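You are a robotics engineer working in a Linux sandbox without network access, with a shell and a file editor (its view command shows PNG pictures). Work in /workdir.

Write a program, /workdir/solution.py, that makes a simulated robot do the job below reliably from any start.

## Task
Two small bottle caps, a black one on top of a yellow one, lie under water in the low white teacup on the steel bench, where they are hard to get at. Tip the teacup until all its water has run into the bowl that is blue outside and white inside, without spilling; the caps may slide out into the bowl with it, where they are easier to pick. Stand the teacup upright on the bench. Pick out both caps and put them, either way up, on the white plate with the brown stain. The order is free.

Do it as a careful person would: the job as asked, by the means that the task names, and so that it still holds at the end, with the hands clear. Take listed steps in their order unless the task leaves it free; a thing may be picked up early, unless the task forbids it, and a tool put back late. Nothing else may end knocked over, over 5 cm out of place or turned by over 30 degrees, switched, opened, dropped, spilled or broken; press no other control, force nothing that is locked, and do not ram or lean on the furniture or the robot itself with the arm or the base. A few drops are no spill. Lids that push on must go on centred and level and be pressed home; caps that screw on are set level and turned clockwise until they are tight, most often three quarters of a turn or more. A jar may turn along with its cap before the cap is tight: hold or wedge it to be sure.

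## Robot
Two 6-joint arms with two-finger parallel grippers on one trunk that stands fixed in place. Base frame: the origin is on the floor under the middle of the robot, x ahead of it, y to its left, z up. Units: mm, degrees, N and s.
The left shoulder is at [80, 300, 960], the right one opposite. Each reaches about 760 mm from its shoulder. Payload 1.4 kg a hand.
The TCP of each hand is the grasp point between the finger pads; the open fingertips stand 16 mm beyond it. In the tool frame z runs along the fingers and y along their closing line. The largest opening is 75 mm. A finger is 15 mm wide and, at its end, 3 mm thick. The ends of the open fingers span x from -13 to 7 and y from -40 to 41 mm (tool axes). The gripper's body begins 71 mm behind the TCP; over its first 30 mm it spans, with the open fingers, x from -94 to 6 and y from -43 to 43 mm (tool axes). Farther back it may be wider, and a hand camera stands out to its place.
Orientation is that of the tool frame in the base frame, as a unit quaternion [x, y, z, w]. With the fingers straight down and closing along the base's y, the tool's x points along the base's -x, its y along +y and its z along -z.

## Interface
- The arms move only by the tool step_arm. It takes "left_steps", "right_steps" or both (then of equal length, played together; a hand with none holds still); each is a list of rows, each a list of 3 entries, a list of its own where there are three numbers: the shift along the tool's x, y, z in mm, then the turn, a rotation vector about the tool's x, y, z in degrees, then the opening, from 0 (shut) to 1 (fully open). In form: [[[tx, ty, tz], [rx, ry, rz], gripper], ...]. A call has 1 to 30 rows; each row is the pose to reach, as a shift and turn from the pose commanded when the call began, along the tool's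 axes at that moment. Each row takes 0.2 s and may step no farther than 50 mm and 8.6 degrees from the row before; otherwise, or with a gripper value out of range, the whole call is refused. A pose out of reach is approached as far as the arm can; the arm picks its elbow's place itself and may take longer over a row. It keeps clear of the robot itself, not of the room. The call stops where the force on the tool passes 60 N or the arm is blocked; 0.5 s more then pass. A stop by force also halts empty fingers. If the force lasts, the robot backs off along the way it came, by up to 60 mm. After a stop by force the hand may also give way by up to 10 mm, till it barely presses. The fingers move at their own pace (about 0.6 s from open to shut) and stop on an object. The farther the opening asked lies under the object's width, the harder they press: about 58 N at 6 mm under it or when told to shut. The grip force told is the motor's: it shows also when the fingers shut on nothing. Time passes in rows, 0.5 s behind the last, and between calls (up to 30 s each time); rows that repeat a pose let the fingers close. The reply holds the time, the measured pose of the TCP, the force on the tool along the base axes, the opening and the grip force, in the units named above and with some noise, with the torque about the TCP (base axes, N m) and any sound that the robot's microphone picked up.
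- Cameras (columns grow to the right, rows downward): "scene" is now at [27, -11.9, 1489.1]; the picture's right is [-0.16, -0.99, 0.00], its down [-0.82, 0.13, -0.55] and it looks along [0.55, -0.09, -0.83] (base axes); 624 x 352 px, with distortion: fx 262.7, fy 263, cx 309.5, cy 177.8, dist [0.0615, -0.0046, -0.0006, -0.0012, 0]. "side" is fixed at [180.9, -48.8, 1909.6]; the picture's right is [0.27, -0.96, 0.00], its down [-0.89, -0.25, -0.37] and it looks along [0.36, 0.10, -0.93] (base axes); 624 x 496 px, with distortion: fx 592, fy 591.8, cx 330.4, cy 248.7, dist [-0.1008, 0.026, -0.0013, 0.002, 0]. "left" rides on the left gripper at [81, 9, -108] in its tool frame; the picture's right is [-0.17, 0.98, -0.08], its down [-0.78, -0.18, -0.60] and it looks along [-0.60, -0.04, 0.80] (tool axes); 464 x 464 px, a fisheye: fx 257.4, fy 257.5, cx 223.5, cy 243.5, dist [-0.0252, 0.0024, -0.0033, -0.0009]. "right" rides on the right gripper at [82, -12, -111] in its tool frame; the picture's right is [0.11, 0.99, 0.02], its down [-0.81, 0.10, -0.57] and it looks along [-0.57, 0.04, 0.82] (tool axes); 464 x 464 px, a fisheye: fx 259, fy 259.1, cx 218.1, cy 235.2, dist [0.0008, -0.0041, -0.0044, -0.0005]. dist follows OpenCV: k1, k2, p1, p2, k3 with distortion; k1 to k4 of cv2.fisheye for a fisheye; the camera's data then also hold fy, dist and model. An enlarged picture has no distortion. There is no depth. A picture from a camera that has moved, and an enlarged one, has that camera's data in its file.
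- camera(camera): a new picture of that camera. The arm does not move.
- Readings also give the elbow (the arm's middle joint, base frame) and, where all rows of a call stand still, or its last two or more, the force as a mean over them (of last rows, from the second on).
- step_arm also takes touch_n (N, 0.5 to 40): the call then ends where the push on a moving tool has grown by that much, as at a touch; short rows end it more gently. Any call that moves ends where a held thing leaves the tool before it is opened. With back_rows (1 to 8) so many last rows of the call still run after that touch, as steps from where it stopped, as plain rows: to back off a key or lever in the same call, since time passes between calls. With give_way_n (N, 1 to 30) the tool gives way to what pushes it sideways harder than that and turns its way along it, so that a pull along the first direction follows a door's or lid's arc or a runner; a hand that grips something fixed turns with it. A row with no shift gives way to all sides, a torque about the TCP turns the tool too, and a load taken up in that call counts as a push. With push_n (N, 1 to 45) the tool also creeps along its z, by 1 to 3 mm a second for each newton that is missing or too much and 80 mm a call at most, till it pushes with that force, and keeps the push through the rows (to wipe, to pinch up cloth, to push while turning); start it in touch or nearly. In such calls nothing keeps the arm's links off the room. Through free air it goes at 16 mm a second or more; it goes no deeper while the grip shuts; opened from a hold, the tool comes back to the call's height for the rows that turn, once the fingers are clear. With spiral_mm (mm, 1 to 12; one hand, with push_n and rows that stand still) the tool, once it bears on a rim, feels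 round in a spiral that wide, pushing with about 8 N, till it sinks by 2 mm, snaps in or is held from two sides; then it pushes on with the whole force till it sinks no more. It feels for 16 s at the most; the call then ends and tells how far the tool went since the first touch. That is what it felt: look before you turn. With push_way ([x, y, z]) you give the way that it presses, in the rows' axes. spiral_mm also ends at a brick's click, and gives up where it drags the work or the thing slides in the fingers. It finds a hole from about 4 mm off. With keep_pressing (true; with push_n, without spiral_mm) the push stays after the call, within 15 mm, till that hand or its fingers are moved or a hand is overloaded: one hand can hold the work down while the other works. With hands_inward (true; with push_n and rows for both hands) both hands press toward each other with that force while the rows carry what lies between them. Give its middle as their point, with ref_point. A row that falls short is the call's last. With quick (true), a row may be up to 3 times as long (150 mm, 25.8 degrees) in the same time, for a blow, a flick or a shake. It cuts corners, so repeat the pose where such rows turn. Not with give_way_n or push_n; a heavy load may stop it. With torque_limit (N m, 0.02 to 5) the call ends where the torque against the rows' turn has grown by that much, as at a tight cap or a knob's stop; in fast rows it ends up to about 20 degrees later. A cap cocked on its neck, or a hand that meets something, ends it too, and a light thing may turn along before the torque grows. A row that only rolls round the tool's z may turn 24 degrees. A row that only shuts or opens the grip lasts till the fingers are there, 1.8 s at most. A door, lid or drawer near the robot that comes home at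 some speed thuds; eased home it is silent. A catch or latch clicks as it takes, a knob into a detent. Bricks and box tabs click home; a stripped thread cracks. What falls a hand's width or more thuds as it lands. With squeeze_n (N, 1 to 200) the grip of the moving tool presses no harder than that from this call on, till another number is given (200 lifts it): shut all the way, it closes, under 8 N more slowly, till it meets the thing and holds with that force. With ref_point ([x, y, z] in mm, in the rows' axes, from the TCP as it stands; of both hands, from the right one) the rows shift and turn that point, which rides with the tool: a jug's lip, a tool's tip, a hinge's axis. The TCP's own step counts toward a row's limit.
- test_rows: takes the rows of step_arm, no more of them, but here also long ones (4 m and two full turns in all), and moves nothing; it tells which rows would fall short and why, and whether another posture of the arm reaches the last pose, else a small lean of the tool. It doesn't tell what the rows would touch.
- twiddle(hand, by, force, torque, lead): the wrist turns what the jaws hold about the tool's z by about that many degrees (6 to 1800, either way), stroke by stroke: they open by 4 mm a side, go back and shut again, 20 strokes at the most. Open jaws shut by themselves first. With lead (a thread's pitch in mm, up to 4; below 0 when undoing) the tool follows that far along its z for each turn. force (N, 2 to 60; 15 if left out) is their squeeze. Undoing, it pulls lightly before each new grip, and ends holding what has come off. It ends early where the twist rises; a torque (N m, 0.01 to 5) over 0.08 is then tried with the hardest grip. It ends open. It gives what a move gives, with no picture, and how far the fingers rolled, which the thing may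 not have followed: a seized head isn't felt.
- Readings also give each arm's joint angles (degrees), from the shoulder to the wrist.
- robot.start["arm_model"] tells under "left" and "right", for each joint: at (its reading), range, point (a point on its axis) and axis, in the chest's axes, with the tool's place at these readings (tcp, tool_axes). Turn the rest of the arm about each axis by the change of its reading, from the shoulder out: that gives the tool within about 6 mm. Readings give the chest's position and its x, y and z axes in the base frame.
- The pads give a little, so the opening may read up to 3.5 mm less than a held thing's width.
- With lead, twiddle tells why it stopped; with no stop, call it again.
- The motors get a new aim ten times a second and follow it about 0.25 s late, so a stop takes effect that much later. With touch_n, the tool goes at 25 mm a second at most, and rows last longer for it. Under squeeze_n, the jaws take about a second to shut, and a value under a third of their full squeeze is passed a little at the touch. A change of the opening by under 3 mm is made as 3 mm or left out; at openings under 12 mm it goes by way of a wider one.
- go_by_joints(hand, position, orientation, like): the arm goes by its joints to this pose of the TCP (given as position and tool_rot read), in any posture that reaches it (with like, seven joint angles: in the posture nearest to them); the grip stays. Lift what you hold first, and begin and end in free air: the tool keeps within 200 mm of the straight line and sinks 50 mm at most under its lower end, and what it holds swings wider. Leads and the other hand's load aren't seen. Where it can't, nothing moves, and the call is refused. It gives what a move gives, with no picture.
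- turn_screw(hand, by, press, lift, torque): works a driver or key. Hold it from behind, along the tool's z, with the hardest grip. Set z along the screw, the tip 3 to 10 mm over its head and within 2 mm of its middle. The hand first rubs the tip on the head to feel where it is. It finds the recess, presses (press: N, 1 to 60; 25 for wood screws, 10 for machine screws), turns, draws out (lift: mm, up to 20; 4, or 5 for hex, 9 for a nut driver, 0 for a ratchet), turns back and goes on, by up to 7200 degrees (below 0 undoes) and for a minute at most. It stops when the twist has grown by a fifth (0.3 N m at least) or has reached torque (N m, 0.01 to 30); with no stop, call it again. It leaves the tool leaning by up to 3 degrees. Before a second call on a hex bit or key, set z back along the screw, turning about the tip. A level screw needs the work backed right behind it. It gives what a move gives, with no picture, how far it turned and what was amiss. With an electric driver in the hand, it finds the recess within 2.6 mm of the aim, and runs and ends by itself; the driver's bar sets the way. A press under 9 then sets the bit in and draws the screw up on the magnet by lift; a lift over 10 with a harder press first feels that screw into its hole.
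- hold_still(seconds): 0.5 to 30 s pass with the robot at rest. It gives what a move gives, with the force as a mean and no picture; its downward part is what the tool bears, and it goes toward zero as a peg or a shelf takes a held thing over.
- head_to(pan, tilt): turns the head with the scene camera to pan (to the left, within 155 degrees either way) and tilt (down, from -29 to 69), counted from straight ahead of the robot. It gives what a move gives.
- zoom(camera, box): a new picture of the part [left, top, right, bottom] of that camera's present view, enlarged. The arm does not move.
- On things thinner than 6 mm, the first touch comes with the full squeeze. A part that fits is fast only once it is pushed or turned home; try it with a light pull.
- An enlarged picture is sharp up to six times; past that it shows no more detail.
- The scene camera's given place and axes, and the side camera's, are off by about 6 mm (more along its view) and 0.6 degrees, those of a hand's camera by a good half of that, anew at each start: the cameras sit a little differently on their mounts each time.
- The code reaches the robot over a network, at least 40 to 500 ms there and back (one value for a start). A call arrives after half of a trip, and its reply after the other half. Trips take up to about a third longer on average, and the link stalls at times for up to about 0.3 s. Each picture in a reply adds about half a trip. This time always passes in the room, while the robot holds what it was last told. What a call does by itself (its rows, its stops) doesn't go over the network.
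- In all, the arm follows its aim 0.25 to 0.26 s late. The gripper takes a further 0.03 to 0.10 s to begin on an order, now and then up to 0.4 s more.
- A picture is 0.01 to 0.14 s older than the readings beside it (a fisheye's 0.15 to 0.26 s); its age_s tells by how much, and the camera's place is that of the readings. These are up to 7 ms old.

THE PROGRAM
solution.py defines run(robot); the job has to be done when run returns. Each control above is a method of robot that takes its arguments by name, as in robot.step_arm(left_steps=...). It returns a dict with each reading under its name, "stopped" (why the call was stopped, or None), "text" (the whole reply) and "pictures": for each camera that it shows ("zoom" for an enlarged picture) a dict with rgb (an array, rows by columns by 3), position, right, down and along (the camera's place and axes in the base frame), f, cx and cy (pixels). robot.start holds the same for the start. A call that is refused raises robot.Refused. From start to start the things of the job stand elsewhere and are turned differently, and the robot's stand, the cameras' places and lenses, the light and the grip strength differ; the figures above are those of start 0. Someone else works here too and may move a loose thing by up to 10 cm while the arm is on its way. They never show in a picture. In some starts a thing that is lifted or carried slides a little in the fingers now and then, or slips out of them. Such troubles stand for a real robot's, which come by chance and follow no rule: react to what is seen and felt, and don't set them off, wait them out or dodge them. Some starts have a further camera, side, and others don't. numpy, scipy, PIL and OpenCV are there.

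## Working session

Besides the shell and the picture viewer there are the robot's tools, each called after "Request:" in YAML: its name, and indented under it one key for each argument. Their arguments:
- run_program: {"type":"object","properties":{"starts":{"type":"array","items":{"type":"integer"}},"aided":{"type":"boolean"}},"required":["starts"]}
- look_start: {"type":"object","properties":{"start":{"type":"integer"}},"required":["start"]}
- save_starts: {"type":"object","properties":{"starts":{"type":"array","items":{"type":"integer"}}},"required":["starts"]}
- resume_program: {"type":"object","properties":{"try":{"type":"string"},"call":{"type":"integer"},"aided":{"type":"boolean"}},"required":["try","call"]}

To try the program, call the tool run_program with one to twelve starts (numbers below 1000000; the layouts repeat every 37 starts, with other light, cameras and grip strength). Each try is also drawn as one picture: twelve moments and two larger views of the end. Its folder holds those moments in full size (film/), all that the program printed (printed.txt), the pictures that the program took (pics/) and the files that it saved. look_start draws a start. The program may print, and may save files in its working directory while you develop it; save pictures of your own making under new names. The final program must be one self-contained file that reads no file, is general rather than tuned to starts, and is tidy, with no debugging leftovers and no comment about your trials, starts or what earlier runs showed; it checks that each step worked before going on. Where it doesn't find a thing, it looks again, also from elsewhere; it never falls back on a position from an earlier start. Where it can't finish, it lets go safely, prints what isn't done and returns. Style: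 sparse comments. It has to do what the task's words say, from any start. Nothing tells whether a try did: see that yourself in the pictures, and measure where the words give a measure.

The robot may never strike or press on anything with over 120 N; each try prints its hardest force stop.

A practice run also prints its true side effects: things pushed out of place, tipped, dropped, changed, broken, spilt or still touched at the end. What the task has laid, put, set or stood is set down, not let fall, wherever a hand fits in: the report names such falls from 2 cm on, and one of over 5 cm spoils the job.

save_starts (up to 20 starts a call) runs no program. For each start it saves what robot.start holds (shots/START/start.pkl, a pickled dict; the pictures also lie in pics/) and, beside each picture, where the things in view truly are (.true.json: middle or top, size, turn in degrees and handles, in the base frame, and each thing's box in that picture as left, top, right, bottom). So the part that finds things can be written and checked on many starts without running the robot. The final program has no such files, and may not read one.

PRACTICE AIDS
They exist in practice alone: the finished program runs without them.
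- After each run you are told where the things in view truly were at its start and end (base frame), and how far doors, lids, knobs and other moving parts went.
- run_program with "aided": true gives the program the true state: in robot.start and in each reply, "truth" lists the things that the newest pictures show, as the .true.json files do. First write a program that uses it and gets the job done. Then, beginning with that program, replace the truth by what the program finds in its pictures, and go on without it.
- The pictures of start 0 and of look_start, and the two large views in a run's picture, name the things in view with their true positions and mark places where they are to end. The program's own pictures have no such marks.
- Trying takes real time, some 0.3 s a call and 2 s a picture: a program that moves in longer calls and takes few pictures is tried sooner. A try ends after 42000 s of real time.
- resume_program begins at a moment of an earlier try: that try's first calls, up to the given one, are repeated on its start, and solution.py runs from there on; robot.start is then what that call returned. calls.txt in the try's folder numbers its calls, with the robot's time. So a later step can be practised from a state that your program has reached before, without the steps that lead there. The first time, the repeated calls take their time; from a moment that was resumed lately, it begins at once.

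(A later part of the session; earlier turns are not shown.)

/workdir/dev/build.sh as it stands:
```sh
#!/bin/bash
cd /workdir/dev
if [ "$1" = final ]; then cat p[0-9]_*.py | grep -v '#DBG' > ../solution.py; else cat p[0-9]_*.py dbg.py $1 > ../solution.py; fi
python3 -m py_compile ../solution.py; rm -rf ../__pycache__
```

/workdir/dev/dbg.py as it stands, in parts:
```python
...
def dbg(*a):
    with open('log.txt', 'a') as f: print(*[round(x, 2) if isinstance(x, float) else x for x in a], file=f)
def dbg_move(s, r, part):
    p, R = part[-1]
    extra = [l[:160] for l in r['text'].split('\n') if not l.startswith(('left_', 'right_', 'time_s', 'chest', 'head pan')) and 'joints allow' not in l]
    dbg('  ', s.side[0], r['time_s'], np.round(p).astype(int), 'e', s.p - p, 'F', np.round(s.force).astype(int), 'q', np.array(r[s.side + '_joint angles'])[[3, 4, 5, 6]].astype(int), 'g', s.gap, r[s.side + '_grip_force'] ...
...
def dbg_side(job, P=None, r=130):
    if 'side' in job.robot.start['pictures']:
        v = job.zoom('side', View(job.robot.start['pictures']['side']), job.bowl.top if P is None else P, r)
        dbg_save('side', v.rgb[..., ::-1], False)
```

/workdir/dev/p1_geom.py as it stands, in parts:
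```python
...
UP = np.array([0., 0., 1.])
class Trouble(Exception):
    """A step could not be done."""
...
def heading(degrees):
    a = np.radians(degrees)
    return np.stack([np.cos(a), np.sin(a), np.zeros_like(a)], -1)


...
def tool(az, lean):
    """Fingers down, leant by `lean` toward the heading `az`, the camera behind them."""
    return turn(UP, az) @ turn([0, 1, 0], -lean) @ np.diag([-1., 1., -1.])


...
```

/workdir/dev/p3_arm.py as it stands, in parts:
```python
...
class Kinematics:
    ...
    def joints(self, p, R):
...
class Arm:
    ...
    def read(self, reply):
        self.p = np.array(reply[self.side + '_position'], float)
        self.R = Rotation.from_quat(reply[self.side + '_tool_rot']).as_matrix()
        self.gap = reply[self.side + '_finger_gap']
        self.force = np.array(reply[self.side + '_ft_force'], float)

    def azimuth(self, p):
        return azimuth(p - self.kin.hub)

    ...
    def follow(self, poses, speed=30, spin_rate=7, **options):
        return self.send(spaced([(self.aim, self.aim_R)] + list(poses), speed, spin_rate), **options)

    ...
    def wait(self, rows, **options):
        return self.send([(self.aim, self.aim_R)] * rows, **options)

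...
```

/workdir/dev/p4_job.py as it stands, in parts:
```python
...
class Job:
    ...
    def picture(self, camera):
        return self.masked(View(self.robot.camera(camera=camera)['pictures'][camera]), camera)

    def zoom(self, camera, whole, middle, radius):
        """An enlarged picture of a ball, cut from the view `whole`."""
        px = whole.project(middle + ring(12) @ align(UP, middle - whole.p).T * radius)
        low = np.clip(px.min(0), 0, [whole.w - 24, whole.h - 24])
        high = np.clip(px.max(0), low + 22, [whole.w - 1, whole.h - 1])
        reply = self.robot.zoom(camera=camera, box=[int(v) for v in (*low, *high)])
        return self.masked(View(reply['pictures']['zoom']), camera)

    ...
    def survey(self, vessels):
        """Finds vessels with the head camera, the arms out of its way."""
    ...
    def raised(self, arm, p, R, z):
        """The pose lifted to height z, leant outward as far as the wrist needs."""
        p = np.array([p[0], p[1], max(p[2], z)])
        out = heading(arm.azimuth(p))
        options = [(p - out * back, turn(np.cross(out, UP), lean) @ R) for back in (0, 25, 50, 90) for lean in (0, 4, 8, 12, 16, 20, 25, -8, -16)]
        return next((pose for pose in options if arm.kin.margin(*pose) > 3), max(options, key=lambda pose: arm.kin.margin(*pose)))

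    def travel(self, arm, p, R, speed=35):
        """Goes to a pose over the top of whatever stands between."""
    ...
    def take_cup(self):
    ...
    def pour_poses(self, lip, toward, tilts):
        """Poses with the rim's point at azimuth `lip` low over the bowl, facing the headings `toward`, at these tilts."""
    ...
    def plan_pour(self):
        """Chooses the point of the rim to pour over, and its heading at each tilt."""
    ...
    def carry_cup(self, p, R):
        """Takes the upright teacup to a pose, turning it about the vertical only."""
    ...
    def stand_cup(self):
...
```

```bash
cd /workdir/runs; for d in 008*; do echo $d; grep -E "TRUE|stopped" $d/log.txt | sed 's/\.0//g' | cut -c1-200; done
```

```text
008_start0
TRUE before None [533, -52, 882] yaw -84 tilt 0 [851, 913] in tool [217.6 526.6 104.3] tcp z 1039.5 gap 75
TRUE feel None [542, -40, 883] yaw -73 tilt 2 [849, 916] in tool [ 23.2 -52.4  16.1] tcp z 912.8 gap 5.8
TRUE feel None [533, -44, 883] yaw -73 tilt 2 [849, 916] in tool [ 24.9 -52.5  16.6] tcp z 914.6 gap 5.8
TRUE hold None [531, -44, 900] yaw -73 tilt 3 [865, 934] in tool [ 24.5 -52.   16.9] tcp z 931.7 gap 5.8
TRUE hold None [531, -44, 899] yaw -73 tilt 3 [865, 934] in tool [ 25.2 -52.   17.5] tcp z 931.6 gap 5.8
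TRUE hold None [531, -44, 899] yaw -73 tilt 3 [865, 934] in tool [ 25.2 -52.   17.5] tcp z 931.6 gap 5.8
TRUE hold None [531, -44, 899] yaw -73 tilt 3 [865, 934] in tool [ 25.2 -52.   17.5] tcp z 931.6 gap 5.8
TRUE hold None [531, -44, 899] yaw -73 tilt 3 [865, 934] in tool [ 25.3 -52.   17.6] tcp z 931.7 gap 5.8
TRUE hold None [531, -44, 899] yaw -73 tilt 3 [865, 934] in tool [ 25.3 -52.   17.6] tcp z 931.7 gap 5.8
TRUE hold None [531, -44, 899] yaw -73 tilt 3 [865, 934] in tool [ 25.3 -52.   17.6] tcp z 931.7 gap 5.8
008_start11
TRUE before None [503, -181, 885] yaw -90 tilt 0 [854, 916] in tool [128.1 423.4 120.1] tcp z 1034.7 gap 75
TRUE feel None [517, -181, 886] yaw -76 tilt 1 [854, 917] in tool [ 26.9 -48.8  17.7] tcp z 914.1 gap 6.1
TRUE feel None [508, -184, 886] yaw -76 tilt 4 [851, 922] in tool [ 30.5 -46.9  20.6] tcp z 918.6 gap 5.5
TRUE hold None [503, -184, 898] yaw -76 tilt 5 [861, 936] in tool [ 30.1 -46.6  21.4] tcp z 931.3 gap 5.5
TRUE hold None [503, -184, 898] yaw -76 tilt 5 [861, 936] in tool [ 30.3 -46.9  21.5] tcp z 931.5 gap 5.5
TRUE hold None [503, -184, 898] yaw -76 tilt 5 [861, 936] in tool [ 30.3 -46.9  21.5] tcp z 931.5 gap 5.5
TRUE hold None [503, -184, 898] yaw -76 tilt 5 [861, 936] in tool [ 30.3 -46.9  21.5] tcp z 931.5 gap 5.5
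TRUE hold None [503, -184, 898] yaw -76 tilt 5 [861, 936] in tool [ 30.3 -46.9  21.5] tcp z 931.5 gap 5.5
TRUE hold None [503, -184, 898] yaw -76 tilt 5 [861, 936] in tool [ 30.3 -46.9  21.5] tcp z 931.5 gap 5.5
TRUE hold None [503, -184, 898] yaw -76 tilt 5 [861, 936] in tool [ 30.3 -46.9  21.5] tcp z 931.5 gap 5.5
008_start5
TRUE before None [467, -50, 877] yaw -94 tilt 0 [846, 908] in tool [258.9 475.1  97.4] tcp z 1039.1 gap 75
TRUE feel None [467, -51, 877] yaw -95 tilt 0 [846, 909] in tool [ 33.5 -47.3  12.1] tcp z 906.9 gap 5.7
TRUE feel None [455, -59, 879] yaw -95 tilt 4 [844, 914] in tool [ 34.4 -46.3  12.2] tcp z 909.1 gap 5.6
TRUE hold None [455, -59, 897] yaw -95 tilt 4 [862, 933] in tool [ 34.5 -46.4  12.7] tcp z 927.6 gap 5.6
TRUE hold None [455, -59, 897] yaw -95 tilt 4 [862, 932] in tool [ 34.3 -46.8  12.5] tcp z 927.3 gap 5.6
TRUE hold None [454, -59, 897] yaw -95 tilt 4 [861, 932] in tool [ 34.8 -46.2  11.9] tcp z 927.3 gap 5.6
TRUE hold None [454, -59, 897] yaw -96 tilt 4 [861, 932] in tool [ 34.8 -46.2  11.9] tcp z 927.3 gap 5.6
TRUE hold None [454, -59, 897] yaw -96 tilt 4 [861, 932] in tool [ 34.8 -46.2  11.9] tcp z 927.3 gap 5.6
TRUE hold None [454, -59, 897] yaw -96 tilt 4 [861, 932] in tool [ 34.8 -46.2  11.9] tcp z 927.3 gap 5.5
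TRUE hold None [454, -59, 896] yaw -96 tilt 4 [861, 932] in tool [ 35.6 -46.1  12.6] tcp z 927.4 gap 5.5
```

```bash
cd /workdir/dev; python3 - <<'E'
s=open('dbg.py').read()
s=s.replace("""    extra = [""","""    with open('joints.txt', 'a') as f: print(s.side[0] == 'r' and 1 or 0, int(s.opening == 0), *np.round(s.kin.joints(s.aim, s.aim_R), 2), *np.round(s.kin.joints(p, R), 2), *np.round(s.kin.joints(s.p, s.R), 2), file=f)
    extra = [""")
open('dbg.py','w').write(s)
E
cat > exp.py <<'E'
def run(robot):
    job = Job(robot)
    job.survey([job.plate, job.bowl, job.cup])
    arm=job.right
    def state(tag):
        r=robot.camera(camera='right')
        T={t['name']:t for t in r['truth']}; c=T['used teacup']
        dbg('TRUE',tag,c['centre'],'tilt',c['tilt'],'in tool',arm.R.T@(c['centre']-arm.p),'e',arm.p-arm.aim,'gap',arm.gap,[(t['name'][:5],t['centre'],t['tilt']) for t in r['truth'] if 'cap' in t['name'] or 'lid' in t['name']])
    job.feel_cup=lambda: state('feel')
    job.take_cup()
    send=arm.send
    def chunked(poses,**o):
        for i in range(0,len(poses),5):
            if not send(poses[i:i+5],**o): raise Trouble()
            state('way')
        return True
    arm.send=chunked
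    try:
        lip, toward, tilts = job.plan_pour()
        p, R, _ = job.pour_poses(lip, toward, tilts)
        job.carry_cup(p[0] + UP * 15, R[0])
        arm.follow(list(zip(p, R)), 8, 2.5)
        arm.wait(10); dbg_side(job)
        arm.send=send
        arm.follow(list(zip(p + UP * 8, R))[::-1], 20, 6)
        job.stand_cup()
        state('stood')
        az = arm.azimuth(job.bowl.top)
        p, R = job.raised(arm, job.bowl.top + heading(az) * 45, tool(az, 15), job.bowl.top[2] + 60)
        job.travel(arm, p, R)
        whole = job.picture('right')
        job.zoom('right', whole, job.bowl.top - UP * 55, 60)
        job.survey([job.bowl, job.cup])
    except Trouble as e: dbg('trouble',e)
E
./build.sh exp.py
```

```text
(no output)
```

Request:
run_program:
  starts: [0,5,11]
  aided: true

```text
start 0: the program ran to its end; ended at 37 s after 30 calls; force stops 0; side effects: spilled 20 ml or g; something was spilt; picture: runs/009_start0/film.png
truly, at the start (base frame, mm): used teacup middle [533.0, -52.0, 882.0], turned -84.0 degrees; used bowl middle [540.0, -223.0, 885.0], turned 98.0 degrees; steel bench top top [694.0, 401.0, 851.0], turned -84.0 degrees; drink bottle cap middle [531.0, -40.0, 877.0], turned -84.0 degrees; used plate middle [471.0, 267.0, 861.0], turned -48.0 degrees; steel bench drawer middle [526.0, 382.0, 709.0], slid to 0.0 (shut 0.0, open 605.0); used paper cup middle [599.0, 400.0, 880.0], turned -110.0 degrees; used teaspoon middle [472.0, 684.0, 858.0], turned -89.0 degrees; used fork middle [394.0, 730.0, 862.0], turned -84.0 degrees
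truly, at the end (base frame, mm): used teacup middle [518.0, -51.0, 882.0], turned -86.0 degrees; used bowl middle [540.0, -223.0, 885.0], turned 98.0 degrees; steel bench top top [694.0, 401.0, 851.0], turned -84.0 degrees; drink bottle cap middle [562.0, -71.0, 866.0], turned 142.0 degrees; used plate middle [471.0, 267.0, 861.0], turned -48.0 degrees; used fork middle [394.0, 730.0, 862.0], turned -84.0 degrees; used teaspoon middle [472.0, 684.0, 858.0], turned -89.0 degrees; used paper cup middle [599.0, 400.0, 880.0], turned -110.0 degrees; dish rack middle [904.0, -166.0, 916.0], turned -79.0 degrees; bread crumb middle [584.0, 691.0, 854.0], turned 70.0 degrees; water bottle middle [640.0, 661.0, 958.0], turned 115.0 degrees
truly, parts that move: steel bench drawer slides from 0 (shut) to 605 (open) mm: 0 at the start, 0 to 0 on the way, 0 at the end

start 5: the program ran to its end; ended at 130 s after 83 calls; force stops 0; side effects: none; picture: runs/009_start5/film.png
truly, at the start (base frame, mm): used teacup middle [467.0, -50.0, 877.0], turned -94.0 degrees; used bowl middle [382.0, -286.0, 880.0], turned -63.0 degrees; steel bench top top [708.0, 366.0, 846.0], turned -94.0 degrees; drink bottle cap middle [468.0, -38.0, 872.0], turned -94.0 degrees; used plate middle [489.0, 180.0, 856.0], turned 73.0 degrees; steel bench drawer middle [538.0, 378.0, 705.0], slid to 0.0 (shut 0.0, open 605.0); used paper cup middle [635.0, 483.0, 875.0], turned -108.0 degrees; dish rack middle [842.0, -214.0, 912.0], turned -94.0 degrees; used fork middle [472.0, 744.0, 857.0], turned -94.0 degrees
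truly, at the end (base frame, mm): used teacup middle [468.0, -47.0, 877.0], turned -96.0 degrees; used bowl middle [382.0, -286.0, 880.0], turned -63.0 degrees; steel bench top top [708.0, 366.0, 846.0], turned -94.0 degrees; drink bottle cap middle [384.0, -305.0, 860.0], turned 146.0 degrees; used plate middle [489.0, 180.0, 856.0], turned 73.0 degrees; lid middle [369.0, -292.0, 868.0], turned 132.0 degrees; used fork middle [472.0, 744.0, 857.0], turned -94.0 degrees; used paper cup middle [635.0, 483.0, 875.0], turned -108.0 degrees
truly, parts that move: steel bench drawer slides from 0 (shut) to 605 (open) mm: 0 at the start, 0 to 0 on the way, 0 at the end

start 11: the program ran to its end; ended at 100 s after 79 calls; force stops 0; side effects: none; picture: runs/009_start11/film.png
truly, at the start (base frame, mm): used teacup middle [503.0, -181.0, 885.0], turned -90.0 degrees; used bowl middle [468.0, -413.0, 888.0], turned 164.0 degrees; steel bench top top [713.0, 251.0, 854.0], turned -90.0 degrees; drink bottle cap middle [503.0, -169.0, 880.0], turned -90.0 degrees; used plate middle [558.0, 9.0, 864.0], turned -41.0 degrees; steel bench drawer middle [544.0, 251.0, 713.0], slid to 0.0 (shut 0.0, open 605.0); used paper cup middle [650.0, 342.0, 884.0], turned -99.0 degrees; used fork middle [452.0, 611.0, 865.0], turned -90.0 degrees; used teaspoon middle [538.0, 588.0, 862.0], turned -110.0 degrees; bread crumb middle [640.0, 611.0, 858.0], turned -24.0 degrees; bread crumb middle [630.0, 633.0, 857.0], turned -55.0 degrees; bread crumb middle [683.0, 615.0, 858.0], turned 68.0 degrees; bread crumb middle [644.0, 661.0, 858.0], turned 37.0 degrees; pump bottle of dish soap middle [802.0, 471.0, 923.0], turned -90.0 degrees
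truly, at the end (base frame, mm): used teacup middle [524.0, -177.0, 885.0], turned -71.0 degrees; used bowl middle [472.0, -400.0, 888.0], turned 161.0 degrees; steel bench top top [713.0, 251.0, 854.0], turned -90.0 degrees; drink bottle cap middle [466.0, -420.0, 877.0], turned 69.0 degrees; used plate middle [558.0, 9.0, 864.0], turned -41.0 degrees; lid middle [487.0, -397.0, 869.0], turned 46.0 degrees; used fork middle [452.0, 611.0, 865.0], turned -90.0 degrees; used teaspoon middle [538.0, 588.0, 862.0], turned -110.0 degrees; dish brush middle [402.0, 811.0, 874.0], turned -90.0 degrees
truly, parts that move: steel bench drawer slides from 0 (shut) to 605 (open) mm: 0 at the start, 0 to 0 on the way, 0 at the end
```

```bash
cd /workdir/runs; for d in 009*; do echo $d; grep -E "TRUE|stopped|sound|heard|trouble|plan" $d/log.txt | sed 's/\.0//g' | cut -c1-220; done
```

```text
009_start0
TRUE feel [546, -39, 883] tilt 3 in tool [ 25.9 -51.   18.5] e [ 5.  -0.4 10.4] gap 5.3 [('drink', [543, -31, 878], 3)]
TRUE feel [540, -41, 883] tilt 3 in tool [ 27.1 -51.4  20.4] e [ -0.8  -2.  -12.2] gap 5.3 [('drink', [537, -33, 878], 3)]
plan 33.78 -12.22 [-84. -84.] 125
TRUE way [522, -30, 890] tilt 30 in tool [ 56.8 -35.6  47.3] e [ -8.2  -5.5 -26.5] gap 1.9 [('drink', [524, -37, 886], 4)]
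TRUE way [526, -55, 887] tilt 22 in tool [ 83.1 -27.5  68.4] e [ -5.    2.  -20.2] gap 0 [('drink', [543, -89, 920], 124)]
   r 36.6 [ 540  -82 1015] e [-19.9  50.1 -19.9] F [0 0 0] q [ 82  24 101  10] g 0 44.6 stopped in row 1 (right hand): the held thing left the tool; the commanded pose is now the measured one ['stopped in row 1 (right ha
trouble 
009_start11
TRUE feel [516, -182, 886] tilt 2 in tool [ 27.5 -47.7  17.7] e [2.4 0.5 5.3] gap 6.1 [('drink', [509, -174, 881], 2)]
TRUE feel [507, -186, 886] tilt 4 in tool [ 29.8 -47.7  20.2] e [ -5.8  -2.8 -16.7] gap 5.6 [('drink', [500, -178, 882], 4)]
plan 22.49 -23.51 [-114. -114.] 120
TRUE way [504, -185, 941] tilt 5 in tool [ 30.1 -47.6  20.3] e [ -7.6  -1.7 -23.4] gap 5.6 [('drink', [497, -177, 937], 5)]
TRUE way [492, -240, 947] tilt 4 in tool [ 29.6 -45.5  20.7] e [ -8.9   1.3 -17.9] gap 5.6 [('drink', [489, -230, 943], 4)]
TRUE way [484, -290, 956] tilt 4 in tool [ 28.8 -45.9  20.7] e [-6.9  4.1 -9.8] gap 5.6 [('drink', [485, -279, 952], 4)]
TRUE way [479, -333, 958] tilt 4 in tool [ 28.2 -46.2  19.7] e [-4.4  5.4 -8.6] gap 5.6 [('drink', [485, -324, 953], 4)]
TRUE way [480, -361, 966] tilt 4 in tool [ 28.6 -46.9  19.9] e [-1.9  5.4 -6.8] gap 5.6 [('drink', [489, -354, 961], 4)]
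TRUE way [482, -365, 952] tilt 7 in tool [ 28.5 -47.2  20.1] e [-0.5 -0.4 -4.9] gap 5.6 [('drink', [490, -358, 948], 7)]
TRUE way [482, -362, 949] tilt 18 in tool [ 27.3 -48.2  20.6] e [-2.2 -1.6 -6.9] gap 5.6 [('drink', [485, -364, 944], 14)]
TRUE way [482, -357, 947] tilt 31 in tool [ 27.3 -48.3  20.5] e [ -3.6  -1.2 -10.2] gap 5.6 [('drink', [480, -368, 942], 0)]
TRUE way [481, -354, 947] tilt 43 in tool [ 27.2 -48.9  20.3] e [ -4.3  -0.6 -12.6] gap 5.6 [('drink', [478, -367, 941], 0)]
TRUE way [482, -356, 945] tilt 55 in tool [ 26.7 -48.6  20.2] e [ -3.9  -2.5 -13.5] gap 5.6 [('drink', [482, -374, 935], 2)]
TRUE way [482, -358, 941] tilt 68 in tool [ 26.1 -48.4  20.1] e [ -3.6  -2.3 -13.4] gap 5.5 [('drink', [477, -389, 929], 25)]
TRUE way [482, -359, 946] tilt 81 in tool [ 27.2 -47.3  19.5] e [-3.3 -0.4 -5.7] gap 5.5 [('drink', [480, -387, 927], 13)]
TRUE way [483, -365, 949] tilt 93 in tool [ 27.2 -46.8  20.2] e [-1.1 -1.  -5.2] gap 5.5 [('drink', [449, -422, 875], 153), ('lid', [480, -416, 879], 102)]
TRUE way [482, -372, 952] tilt 106 in tool [ 26.9 -46.3  20.2] e [ 0.1 -0.9 -4.8] gap 5.5 [('drink', [464, -423, 876], 176), ('lid', [487, -397, 869], 180)]
TRUE way [481, -380, 975] tilt 119 in tool [ 26.9 -46.2  20. ] e [ 2.1 -1.  -4.1] gap 5.5 [('drink', [459, -421, 878], 176), ('lid', [487, -397, 869], 180)]
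TRUE way [480, -382, 981] tilt 121 in tool [ 26.6 -46.6  20. ] e [ 2.3 -1.2 -2.6] gap 5.5 [('drink', [466, -420, 878], 176), ('lid', [487, -397, 869], 180)]
TRUE way [480, -382, 981] tilt 121 in tool [ 26.6 -46.6  20. ] e [ 2.3 -1.2 -2.6] gap 5.5 [('drink', [466, -420, 877], 180), ('lid', [487, -397, 869], 180)]
TRUE way [480, -382, 981] tilt 121 in tool [ 26.6 -46.6  20. ] e [ 2.3 -1.2 -2.6] gap 5.5 [('drink', [466, -420, 877], 180), ('lid', [487, -397, 869], 180)]
TRUE feel [511, -185, 902] tilt 4 in tool [ 29.1 -48.1  21. ] e [-5.5 -2.8 -5.4] gap 5.5 [('drink', [466, -420, 877], 180)]
TRUE stood [524, -177, 885] tilt 0 in tool [ 81.  -40.3  56.8] e [-0.2  0.1 -8. ] gap 30.4 [('drink', [466, -420, 877], 180)]
009_start5
TRUE feel [467, -52, 877] tilt 1 in tool [ 33.1 -47.8  11.9] e [-0.5 -0.8 -3.3] gap 5.7 [('drink', [468, -40, 873], 1)]
TRUE feel [456, -60, 880] tilt 3 in tool [ 33.8 -47.3  11.5] e [ -9.   -7.5 -25.5] gap 5.7 [('drink', [457, -48, 874], 3)]
plan 38.49 -7.51 [-102. -102.] 120
TRUE way [455, -66, 932] tilt 3 in tool [ 35.  -47.6  11.8] e [ -7.2  -5.  -24.6] gap 5.7 [('drink', [457, -54, 927], 3)]
TRUE way [437, -116, 942] tilt 2 in tool [ 32.  -48.3  13.2] e [ -3.5  -0.4 -16.1] gap 5.7 [('drink', [444, -105, 936], 2)]
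TRUE way [411, -159, 949] tilt 2 in tool [ 30.7 -46.6  13.4] e [-6.   1.4 -9.2] gap 5.6 [('drink', [422, -152, 943], 2)]
TRUE way [393, -196, 951] tilt 3 in tool [ 30.1 -46.1  14.1] e [-4.3  3.  -6.8] gap 5.6 [('drink', [405, -194, 946], 3)]
TRUE way [383, -217, 960] tilt 3 in tool [ 30.  -45.5  13.4] e [-3.5  5.1 -5.2] gap 5.6 [('drink', [395, -219, 955], 3)]
TRUE way [388, -219, 946] tilt 7 in tool [ 28.7 -46.4  13.7] e [ 0.9  1.6 -3.9] gap 5.6 [('drink', [400, -221, 941], 7)]
TRUE way [386, -216, 947] tilt 18 in tool [ 29.4 -46.9  13.3] e [-1.2 -1.  -3.8] gap 5.6 [('drink', [398, -225, 942], 11)]
TRUE way [385, -216, 950] tilt 30 in tool [ 27.6 -47.6  13.3] e [-2.8 -3.  -4.8] gap 5.6 [('drink', [394, -236, 943], 1)]
TRUE way [382, -211, 951] tilt 44 in tool [ 28.5 -47.4  11.6] e [-4.4 -0.5 -9.4] gap 5.6 [('drink', [392, -230, 941], 3)]
TRUE way [382, -214, 951] tilt 55 in tool [ 27.8 -47.1  11.1] e [ -4.5  -1.4 -10.1] gap 5.6 [('drink', [389, -236, 934], 3)]
TRUE way [382, -219, 949] tilt 68 in tool [ 27.7 -46.5  11.4] e [-4.4 -2.8 -9.1] gap 5.5 [('drink', [387, -249, 930], 33)]
TRUE way [384, -224, 950] tilt 80 in tool [ 28.3 -45.6  11. ] e [-2.2 -1.8 -3.8] gap 5.5 [('drink', [390, -250, 926], 18)]
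TRUE way [385, -233, 949] tilt 93 in tool [ 28.5 -44.    9.7] e [-0.  -2.  -4.4] gap 5.5 [('drink', [392, -253, 919], 6)]
TRUE way [383, -242, 955] tilt 106 in tool [ 29.1 -44.    9.6] e [ 0.3 -1.4 -4.9] gap 5.5 [('drink', [384, -305, 860], 0), ('lid', [369, -292, 868], 31)]
TRUE way [384, -253, 977] tilt 119 in tool [ 29.3 -43.3   9.3] e [ 3.1 -1.1 -3.2] gap 5.5 [('drink', [384, -305, 860], 0), ('lid', [369, -292, 868], 31)]
TRUE way [383, -255, 981] tilt 121 in tool [ 29.4 -43.8   9.5] e [ 2.9 -1.1 -3.3] gap 5.5 [('drink', [384, -305, 860], 0), ('lid', [369, -292, 868], 31)]
TRUE way [383, -255, 981] tilt 121 in tool [ 29.5 -43.7   9.5] e [ 2.9 -1.  -3.4] gap 5.5 [('drink', [384, -305, 860], 0), ('lid', [369, -292, 868], 31)]
TRUE way [383, -255, 981] tilt 121 in tool [ 29.5 -43.7   9.5] e [ 2.9 -1.  -3.4] gap 5.5 [('drink', [384, -305, 860], 0), ('lid', [369, -292, 868], 31)]
TRUE feel [458, -53, 896] tilt 2 in tool [ 33.3 -45.1  11.4] e [-5.9 -2.3 -5.9] gap 5.5 [('drink', [384, -305, 860], 0)]
TRUE stood [468, -47, 877] tilt 0 in tool [ 84.3 -37.5  46.9] e [-1.9  0.2 -9.8] gap 30.6 [('drink', [384, -305, 860], 0)]
```

```bash
cd /workdir; ls dev runs; wc -l dev/p*.py; cat dev/p1_geom.py
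```

```text
dev:
base.py
build.sh
dbg.py
exp.py
mont.py
p1_geom.py
p2_vis.py
p3_arm.py
p4_job.py
t1.py
t2.py
t3.py
t4.py
t5.py
t6.py
t7.py
t8.py
t9.py
tab.py
vis.py

runs:
003_start0
004_start0
005_start0
006_start0
006_start11
006_start5
006_start6
007_start0
008_start0
008_start11
008_start5
009_start0
009_start11
009_start5
  143 dev/p1_geom.py
  203 dev/p2_vis.py
  125 dev/p3_arm.py
  274 dev/p4_job.py
  745 total
"""Empty the teacup into the bowl, stand it back on the bench and lay both bottle caps on the plate."""
import cv2
import numpy as np
from scipy.interpolate import PchipInterpolator
from scipy.optimize import least_squares
from scipy.spatial.transform import Rotation

UP = np.array([0., 0., 1.])


class Trouble(Exception):
    """A step could not be done."""


# ---------------------------------------------------------------- geometry

def unit(v):
    v = np.asarray(v, float)
    return v / np.maximum(np.linalg.norm(v, axis=-1, keepdims=True), 1e-12)


def spin(vector):
    return Rotation.from_rotvec(vector, degrees=True).as_matrix()


def turn(axis, degrees):
    return spin(unit(axis) * np.asarray(degrees, float)[..., None])


def rotvec(R):
    return Rotation.from_matrix(R).as_rotvec(degrees=True)


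def heading(degrees):
    a = np.radians(degrees)
    return np.stack([np.cos(a), np.sin(a), np.zeros_like(a)], -1)


def ring(n):
    return heading(np.arange(n) * 360 / n)


def azimuth(v):
    return np.degrees(np.arctan2(v[1], v[0]))


def apart(a, b):
    return np.abs((a - b + 180) % 360 - 180)


def angle(a, b):
    return np.degrees(np.arccos(np.clip(unit(a) @ unit(b), -1, 1)))


def flat_distance(a, b):
    return np.linalg.norm((a - b)[..., :2], axis=-1)


def align(a, b):
    """The shortest turn that takes direction a to direction b."""
    return turn(np.cross(a, b) + [1e-9, 0, 0], angle(a, b))


def tool(az, lean):
    """Fingers down, leant by `lean` toward the heading `az`, the camera behind them."""
    return turn(UP, az) @ turn([0, 1, 0], -lean) @ np.diag([-1., 1., -1.])


def grid(*axes):
    return np.stack(np.meshgrid(*axes, indexing='ij'), -1).reshape(-1, len(axes)).astype(float)


FINGER = [(7, 16), (2, 16), (-3, 16), (7, 5), (7, -10), (7, -25), (7, -40), (7, -52),
          (-14, 6), (-27, -6), (-40, -17), (-52, -27), (-72, -36), (-90, -40), (-90, -52)]
TIP = np.array([7., 0., 16.])


def finger_points(gap, side):
    return np.array([(x, side * (gap / 2 + k * (3 + 0.37 * (16 - z))), z) for x, z in FINGER for k in (0, 1)])


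def body_points(camera):
    plate = grid([-94, -69, -44, -19, 6], [-45, -22, 0, 22, 45], [-55, -80])
    barrel = [ring(8) * r + [-44, 0, z] for r, z in ((31, -105), (31, -130), (42, -166), (42, -200))]
    stalk = np.linspace([-15, 0, -125], camera, 5)
    return np.concatenate([plate, *barrel, stalk, camera + grid([-16, 16], [-14, 14], [-20, 10])])


# ---------------------------------------------------------------- things

class Vessel:
    """A round vessel: outer wall as (height, radius), inner face as (radius, height), and where its rim was last seen."""

    def __init__(self, name, wall, inside, rim, lip):
        self.name, self.rim, self.lip = name, rim, lip
        self.height, self.radius = wall[-1]
        self.wall = PchipInterpolator(*np.array(wall, float).T)
        self.inside = np.array(inside, float).T
        self.top, self.axis = None, UP

    def local(self, P):
        d = P - self.top
        z = d @ self.axis
        return np.linalg.norm(d - z[..., None] * self.axis, axis=-1), z + self.height

    def point(self, x, y, above=0.0):
        z = np.interp(np.hypot(x, y), *self.inside) + above - self.height
        return self.top + np.stack([x, y, z], -1) @ align(UP, self.axis).T

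    def overlap(self, P, margin):
        """How far each point has to rise to pass `margin` clear of the vessel."""
        r = np.arange(0, self.radius + 0.5, 0.5)
        rho = np.arange(0, self.radius + margin + 2, 0.5)
        d2 = margin ** 2 - (rho[:, None] - r) ** 2
        roof = np.where(d2 >= 0, np.interp(r, *self.inside) + np.sqrt(np.abs(d2)), -999).max(1)
        at, z = self.local(P)
        return np.interp(at, rho, roof) - z


def teacup():
    return Vessel('teacup', [(0, 24), (4, 24.5), (12, 30.3), (20, 36), (28, 39.5), (36, 41), (46, 42.2), (62, 43)],
                  [(0, 12), (16, 14), (28, 19), (36, 28), (39, 40), (40.4, 62), (43, 62)], 41.7, 1.3)


def blue_bowl():
    return Vessel('bowl', [(0, 36.5), (6, 37.5), (12, 46), (22, 56.3), (35, 64.8), (50, 70.8), (68, 74.5)],
                  [(0, 9), (32, 10), (42, 15), (52, 23), (61, 35), (68, 50), (72, 68), (74.5, 68)], 72.8, 0.6)


def white_plate():
    return Vessel('plate', [(0, 58), (20, 99.3)], [(0, 8), (58, 9), (99.3, 20)], 98.3, 1.0)


HANDLE = np.array([(50, -7), (57, -7), (63, -12), (66, -20), (63, -29), (55, -36)], float)


def cup_points(cup, handle):
    """The teacup's outside, from the middle of its rim."""
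    wall = [ring(16) * cup.wall(h) + UP * (h - cup.height) for h in (0, 20, 36, cup.height)]
    loop = [heading(handle + a) * (HANDLE[:, :1] + 3) + UP * HANDLE[:, 1:] for a in (-8, 8)]
    return np.concatenate(wall + loop)
```

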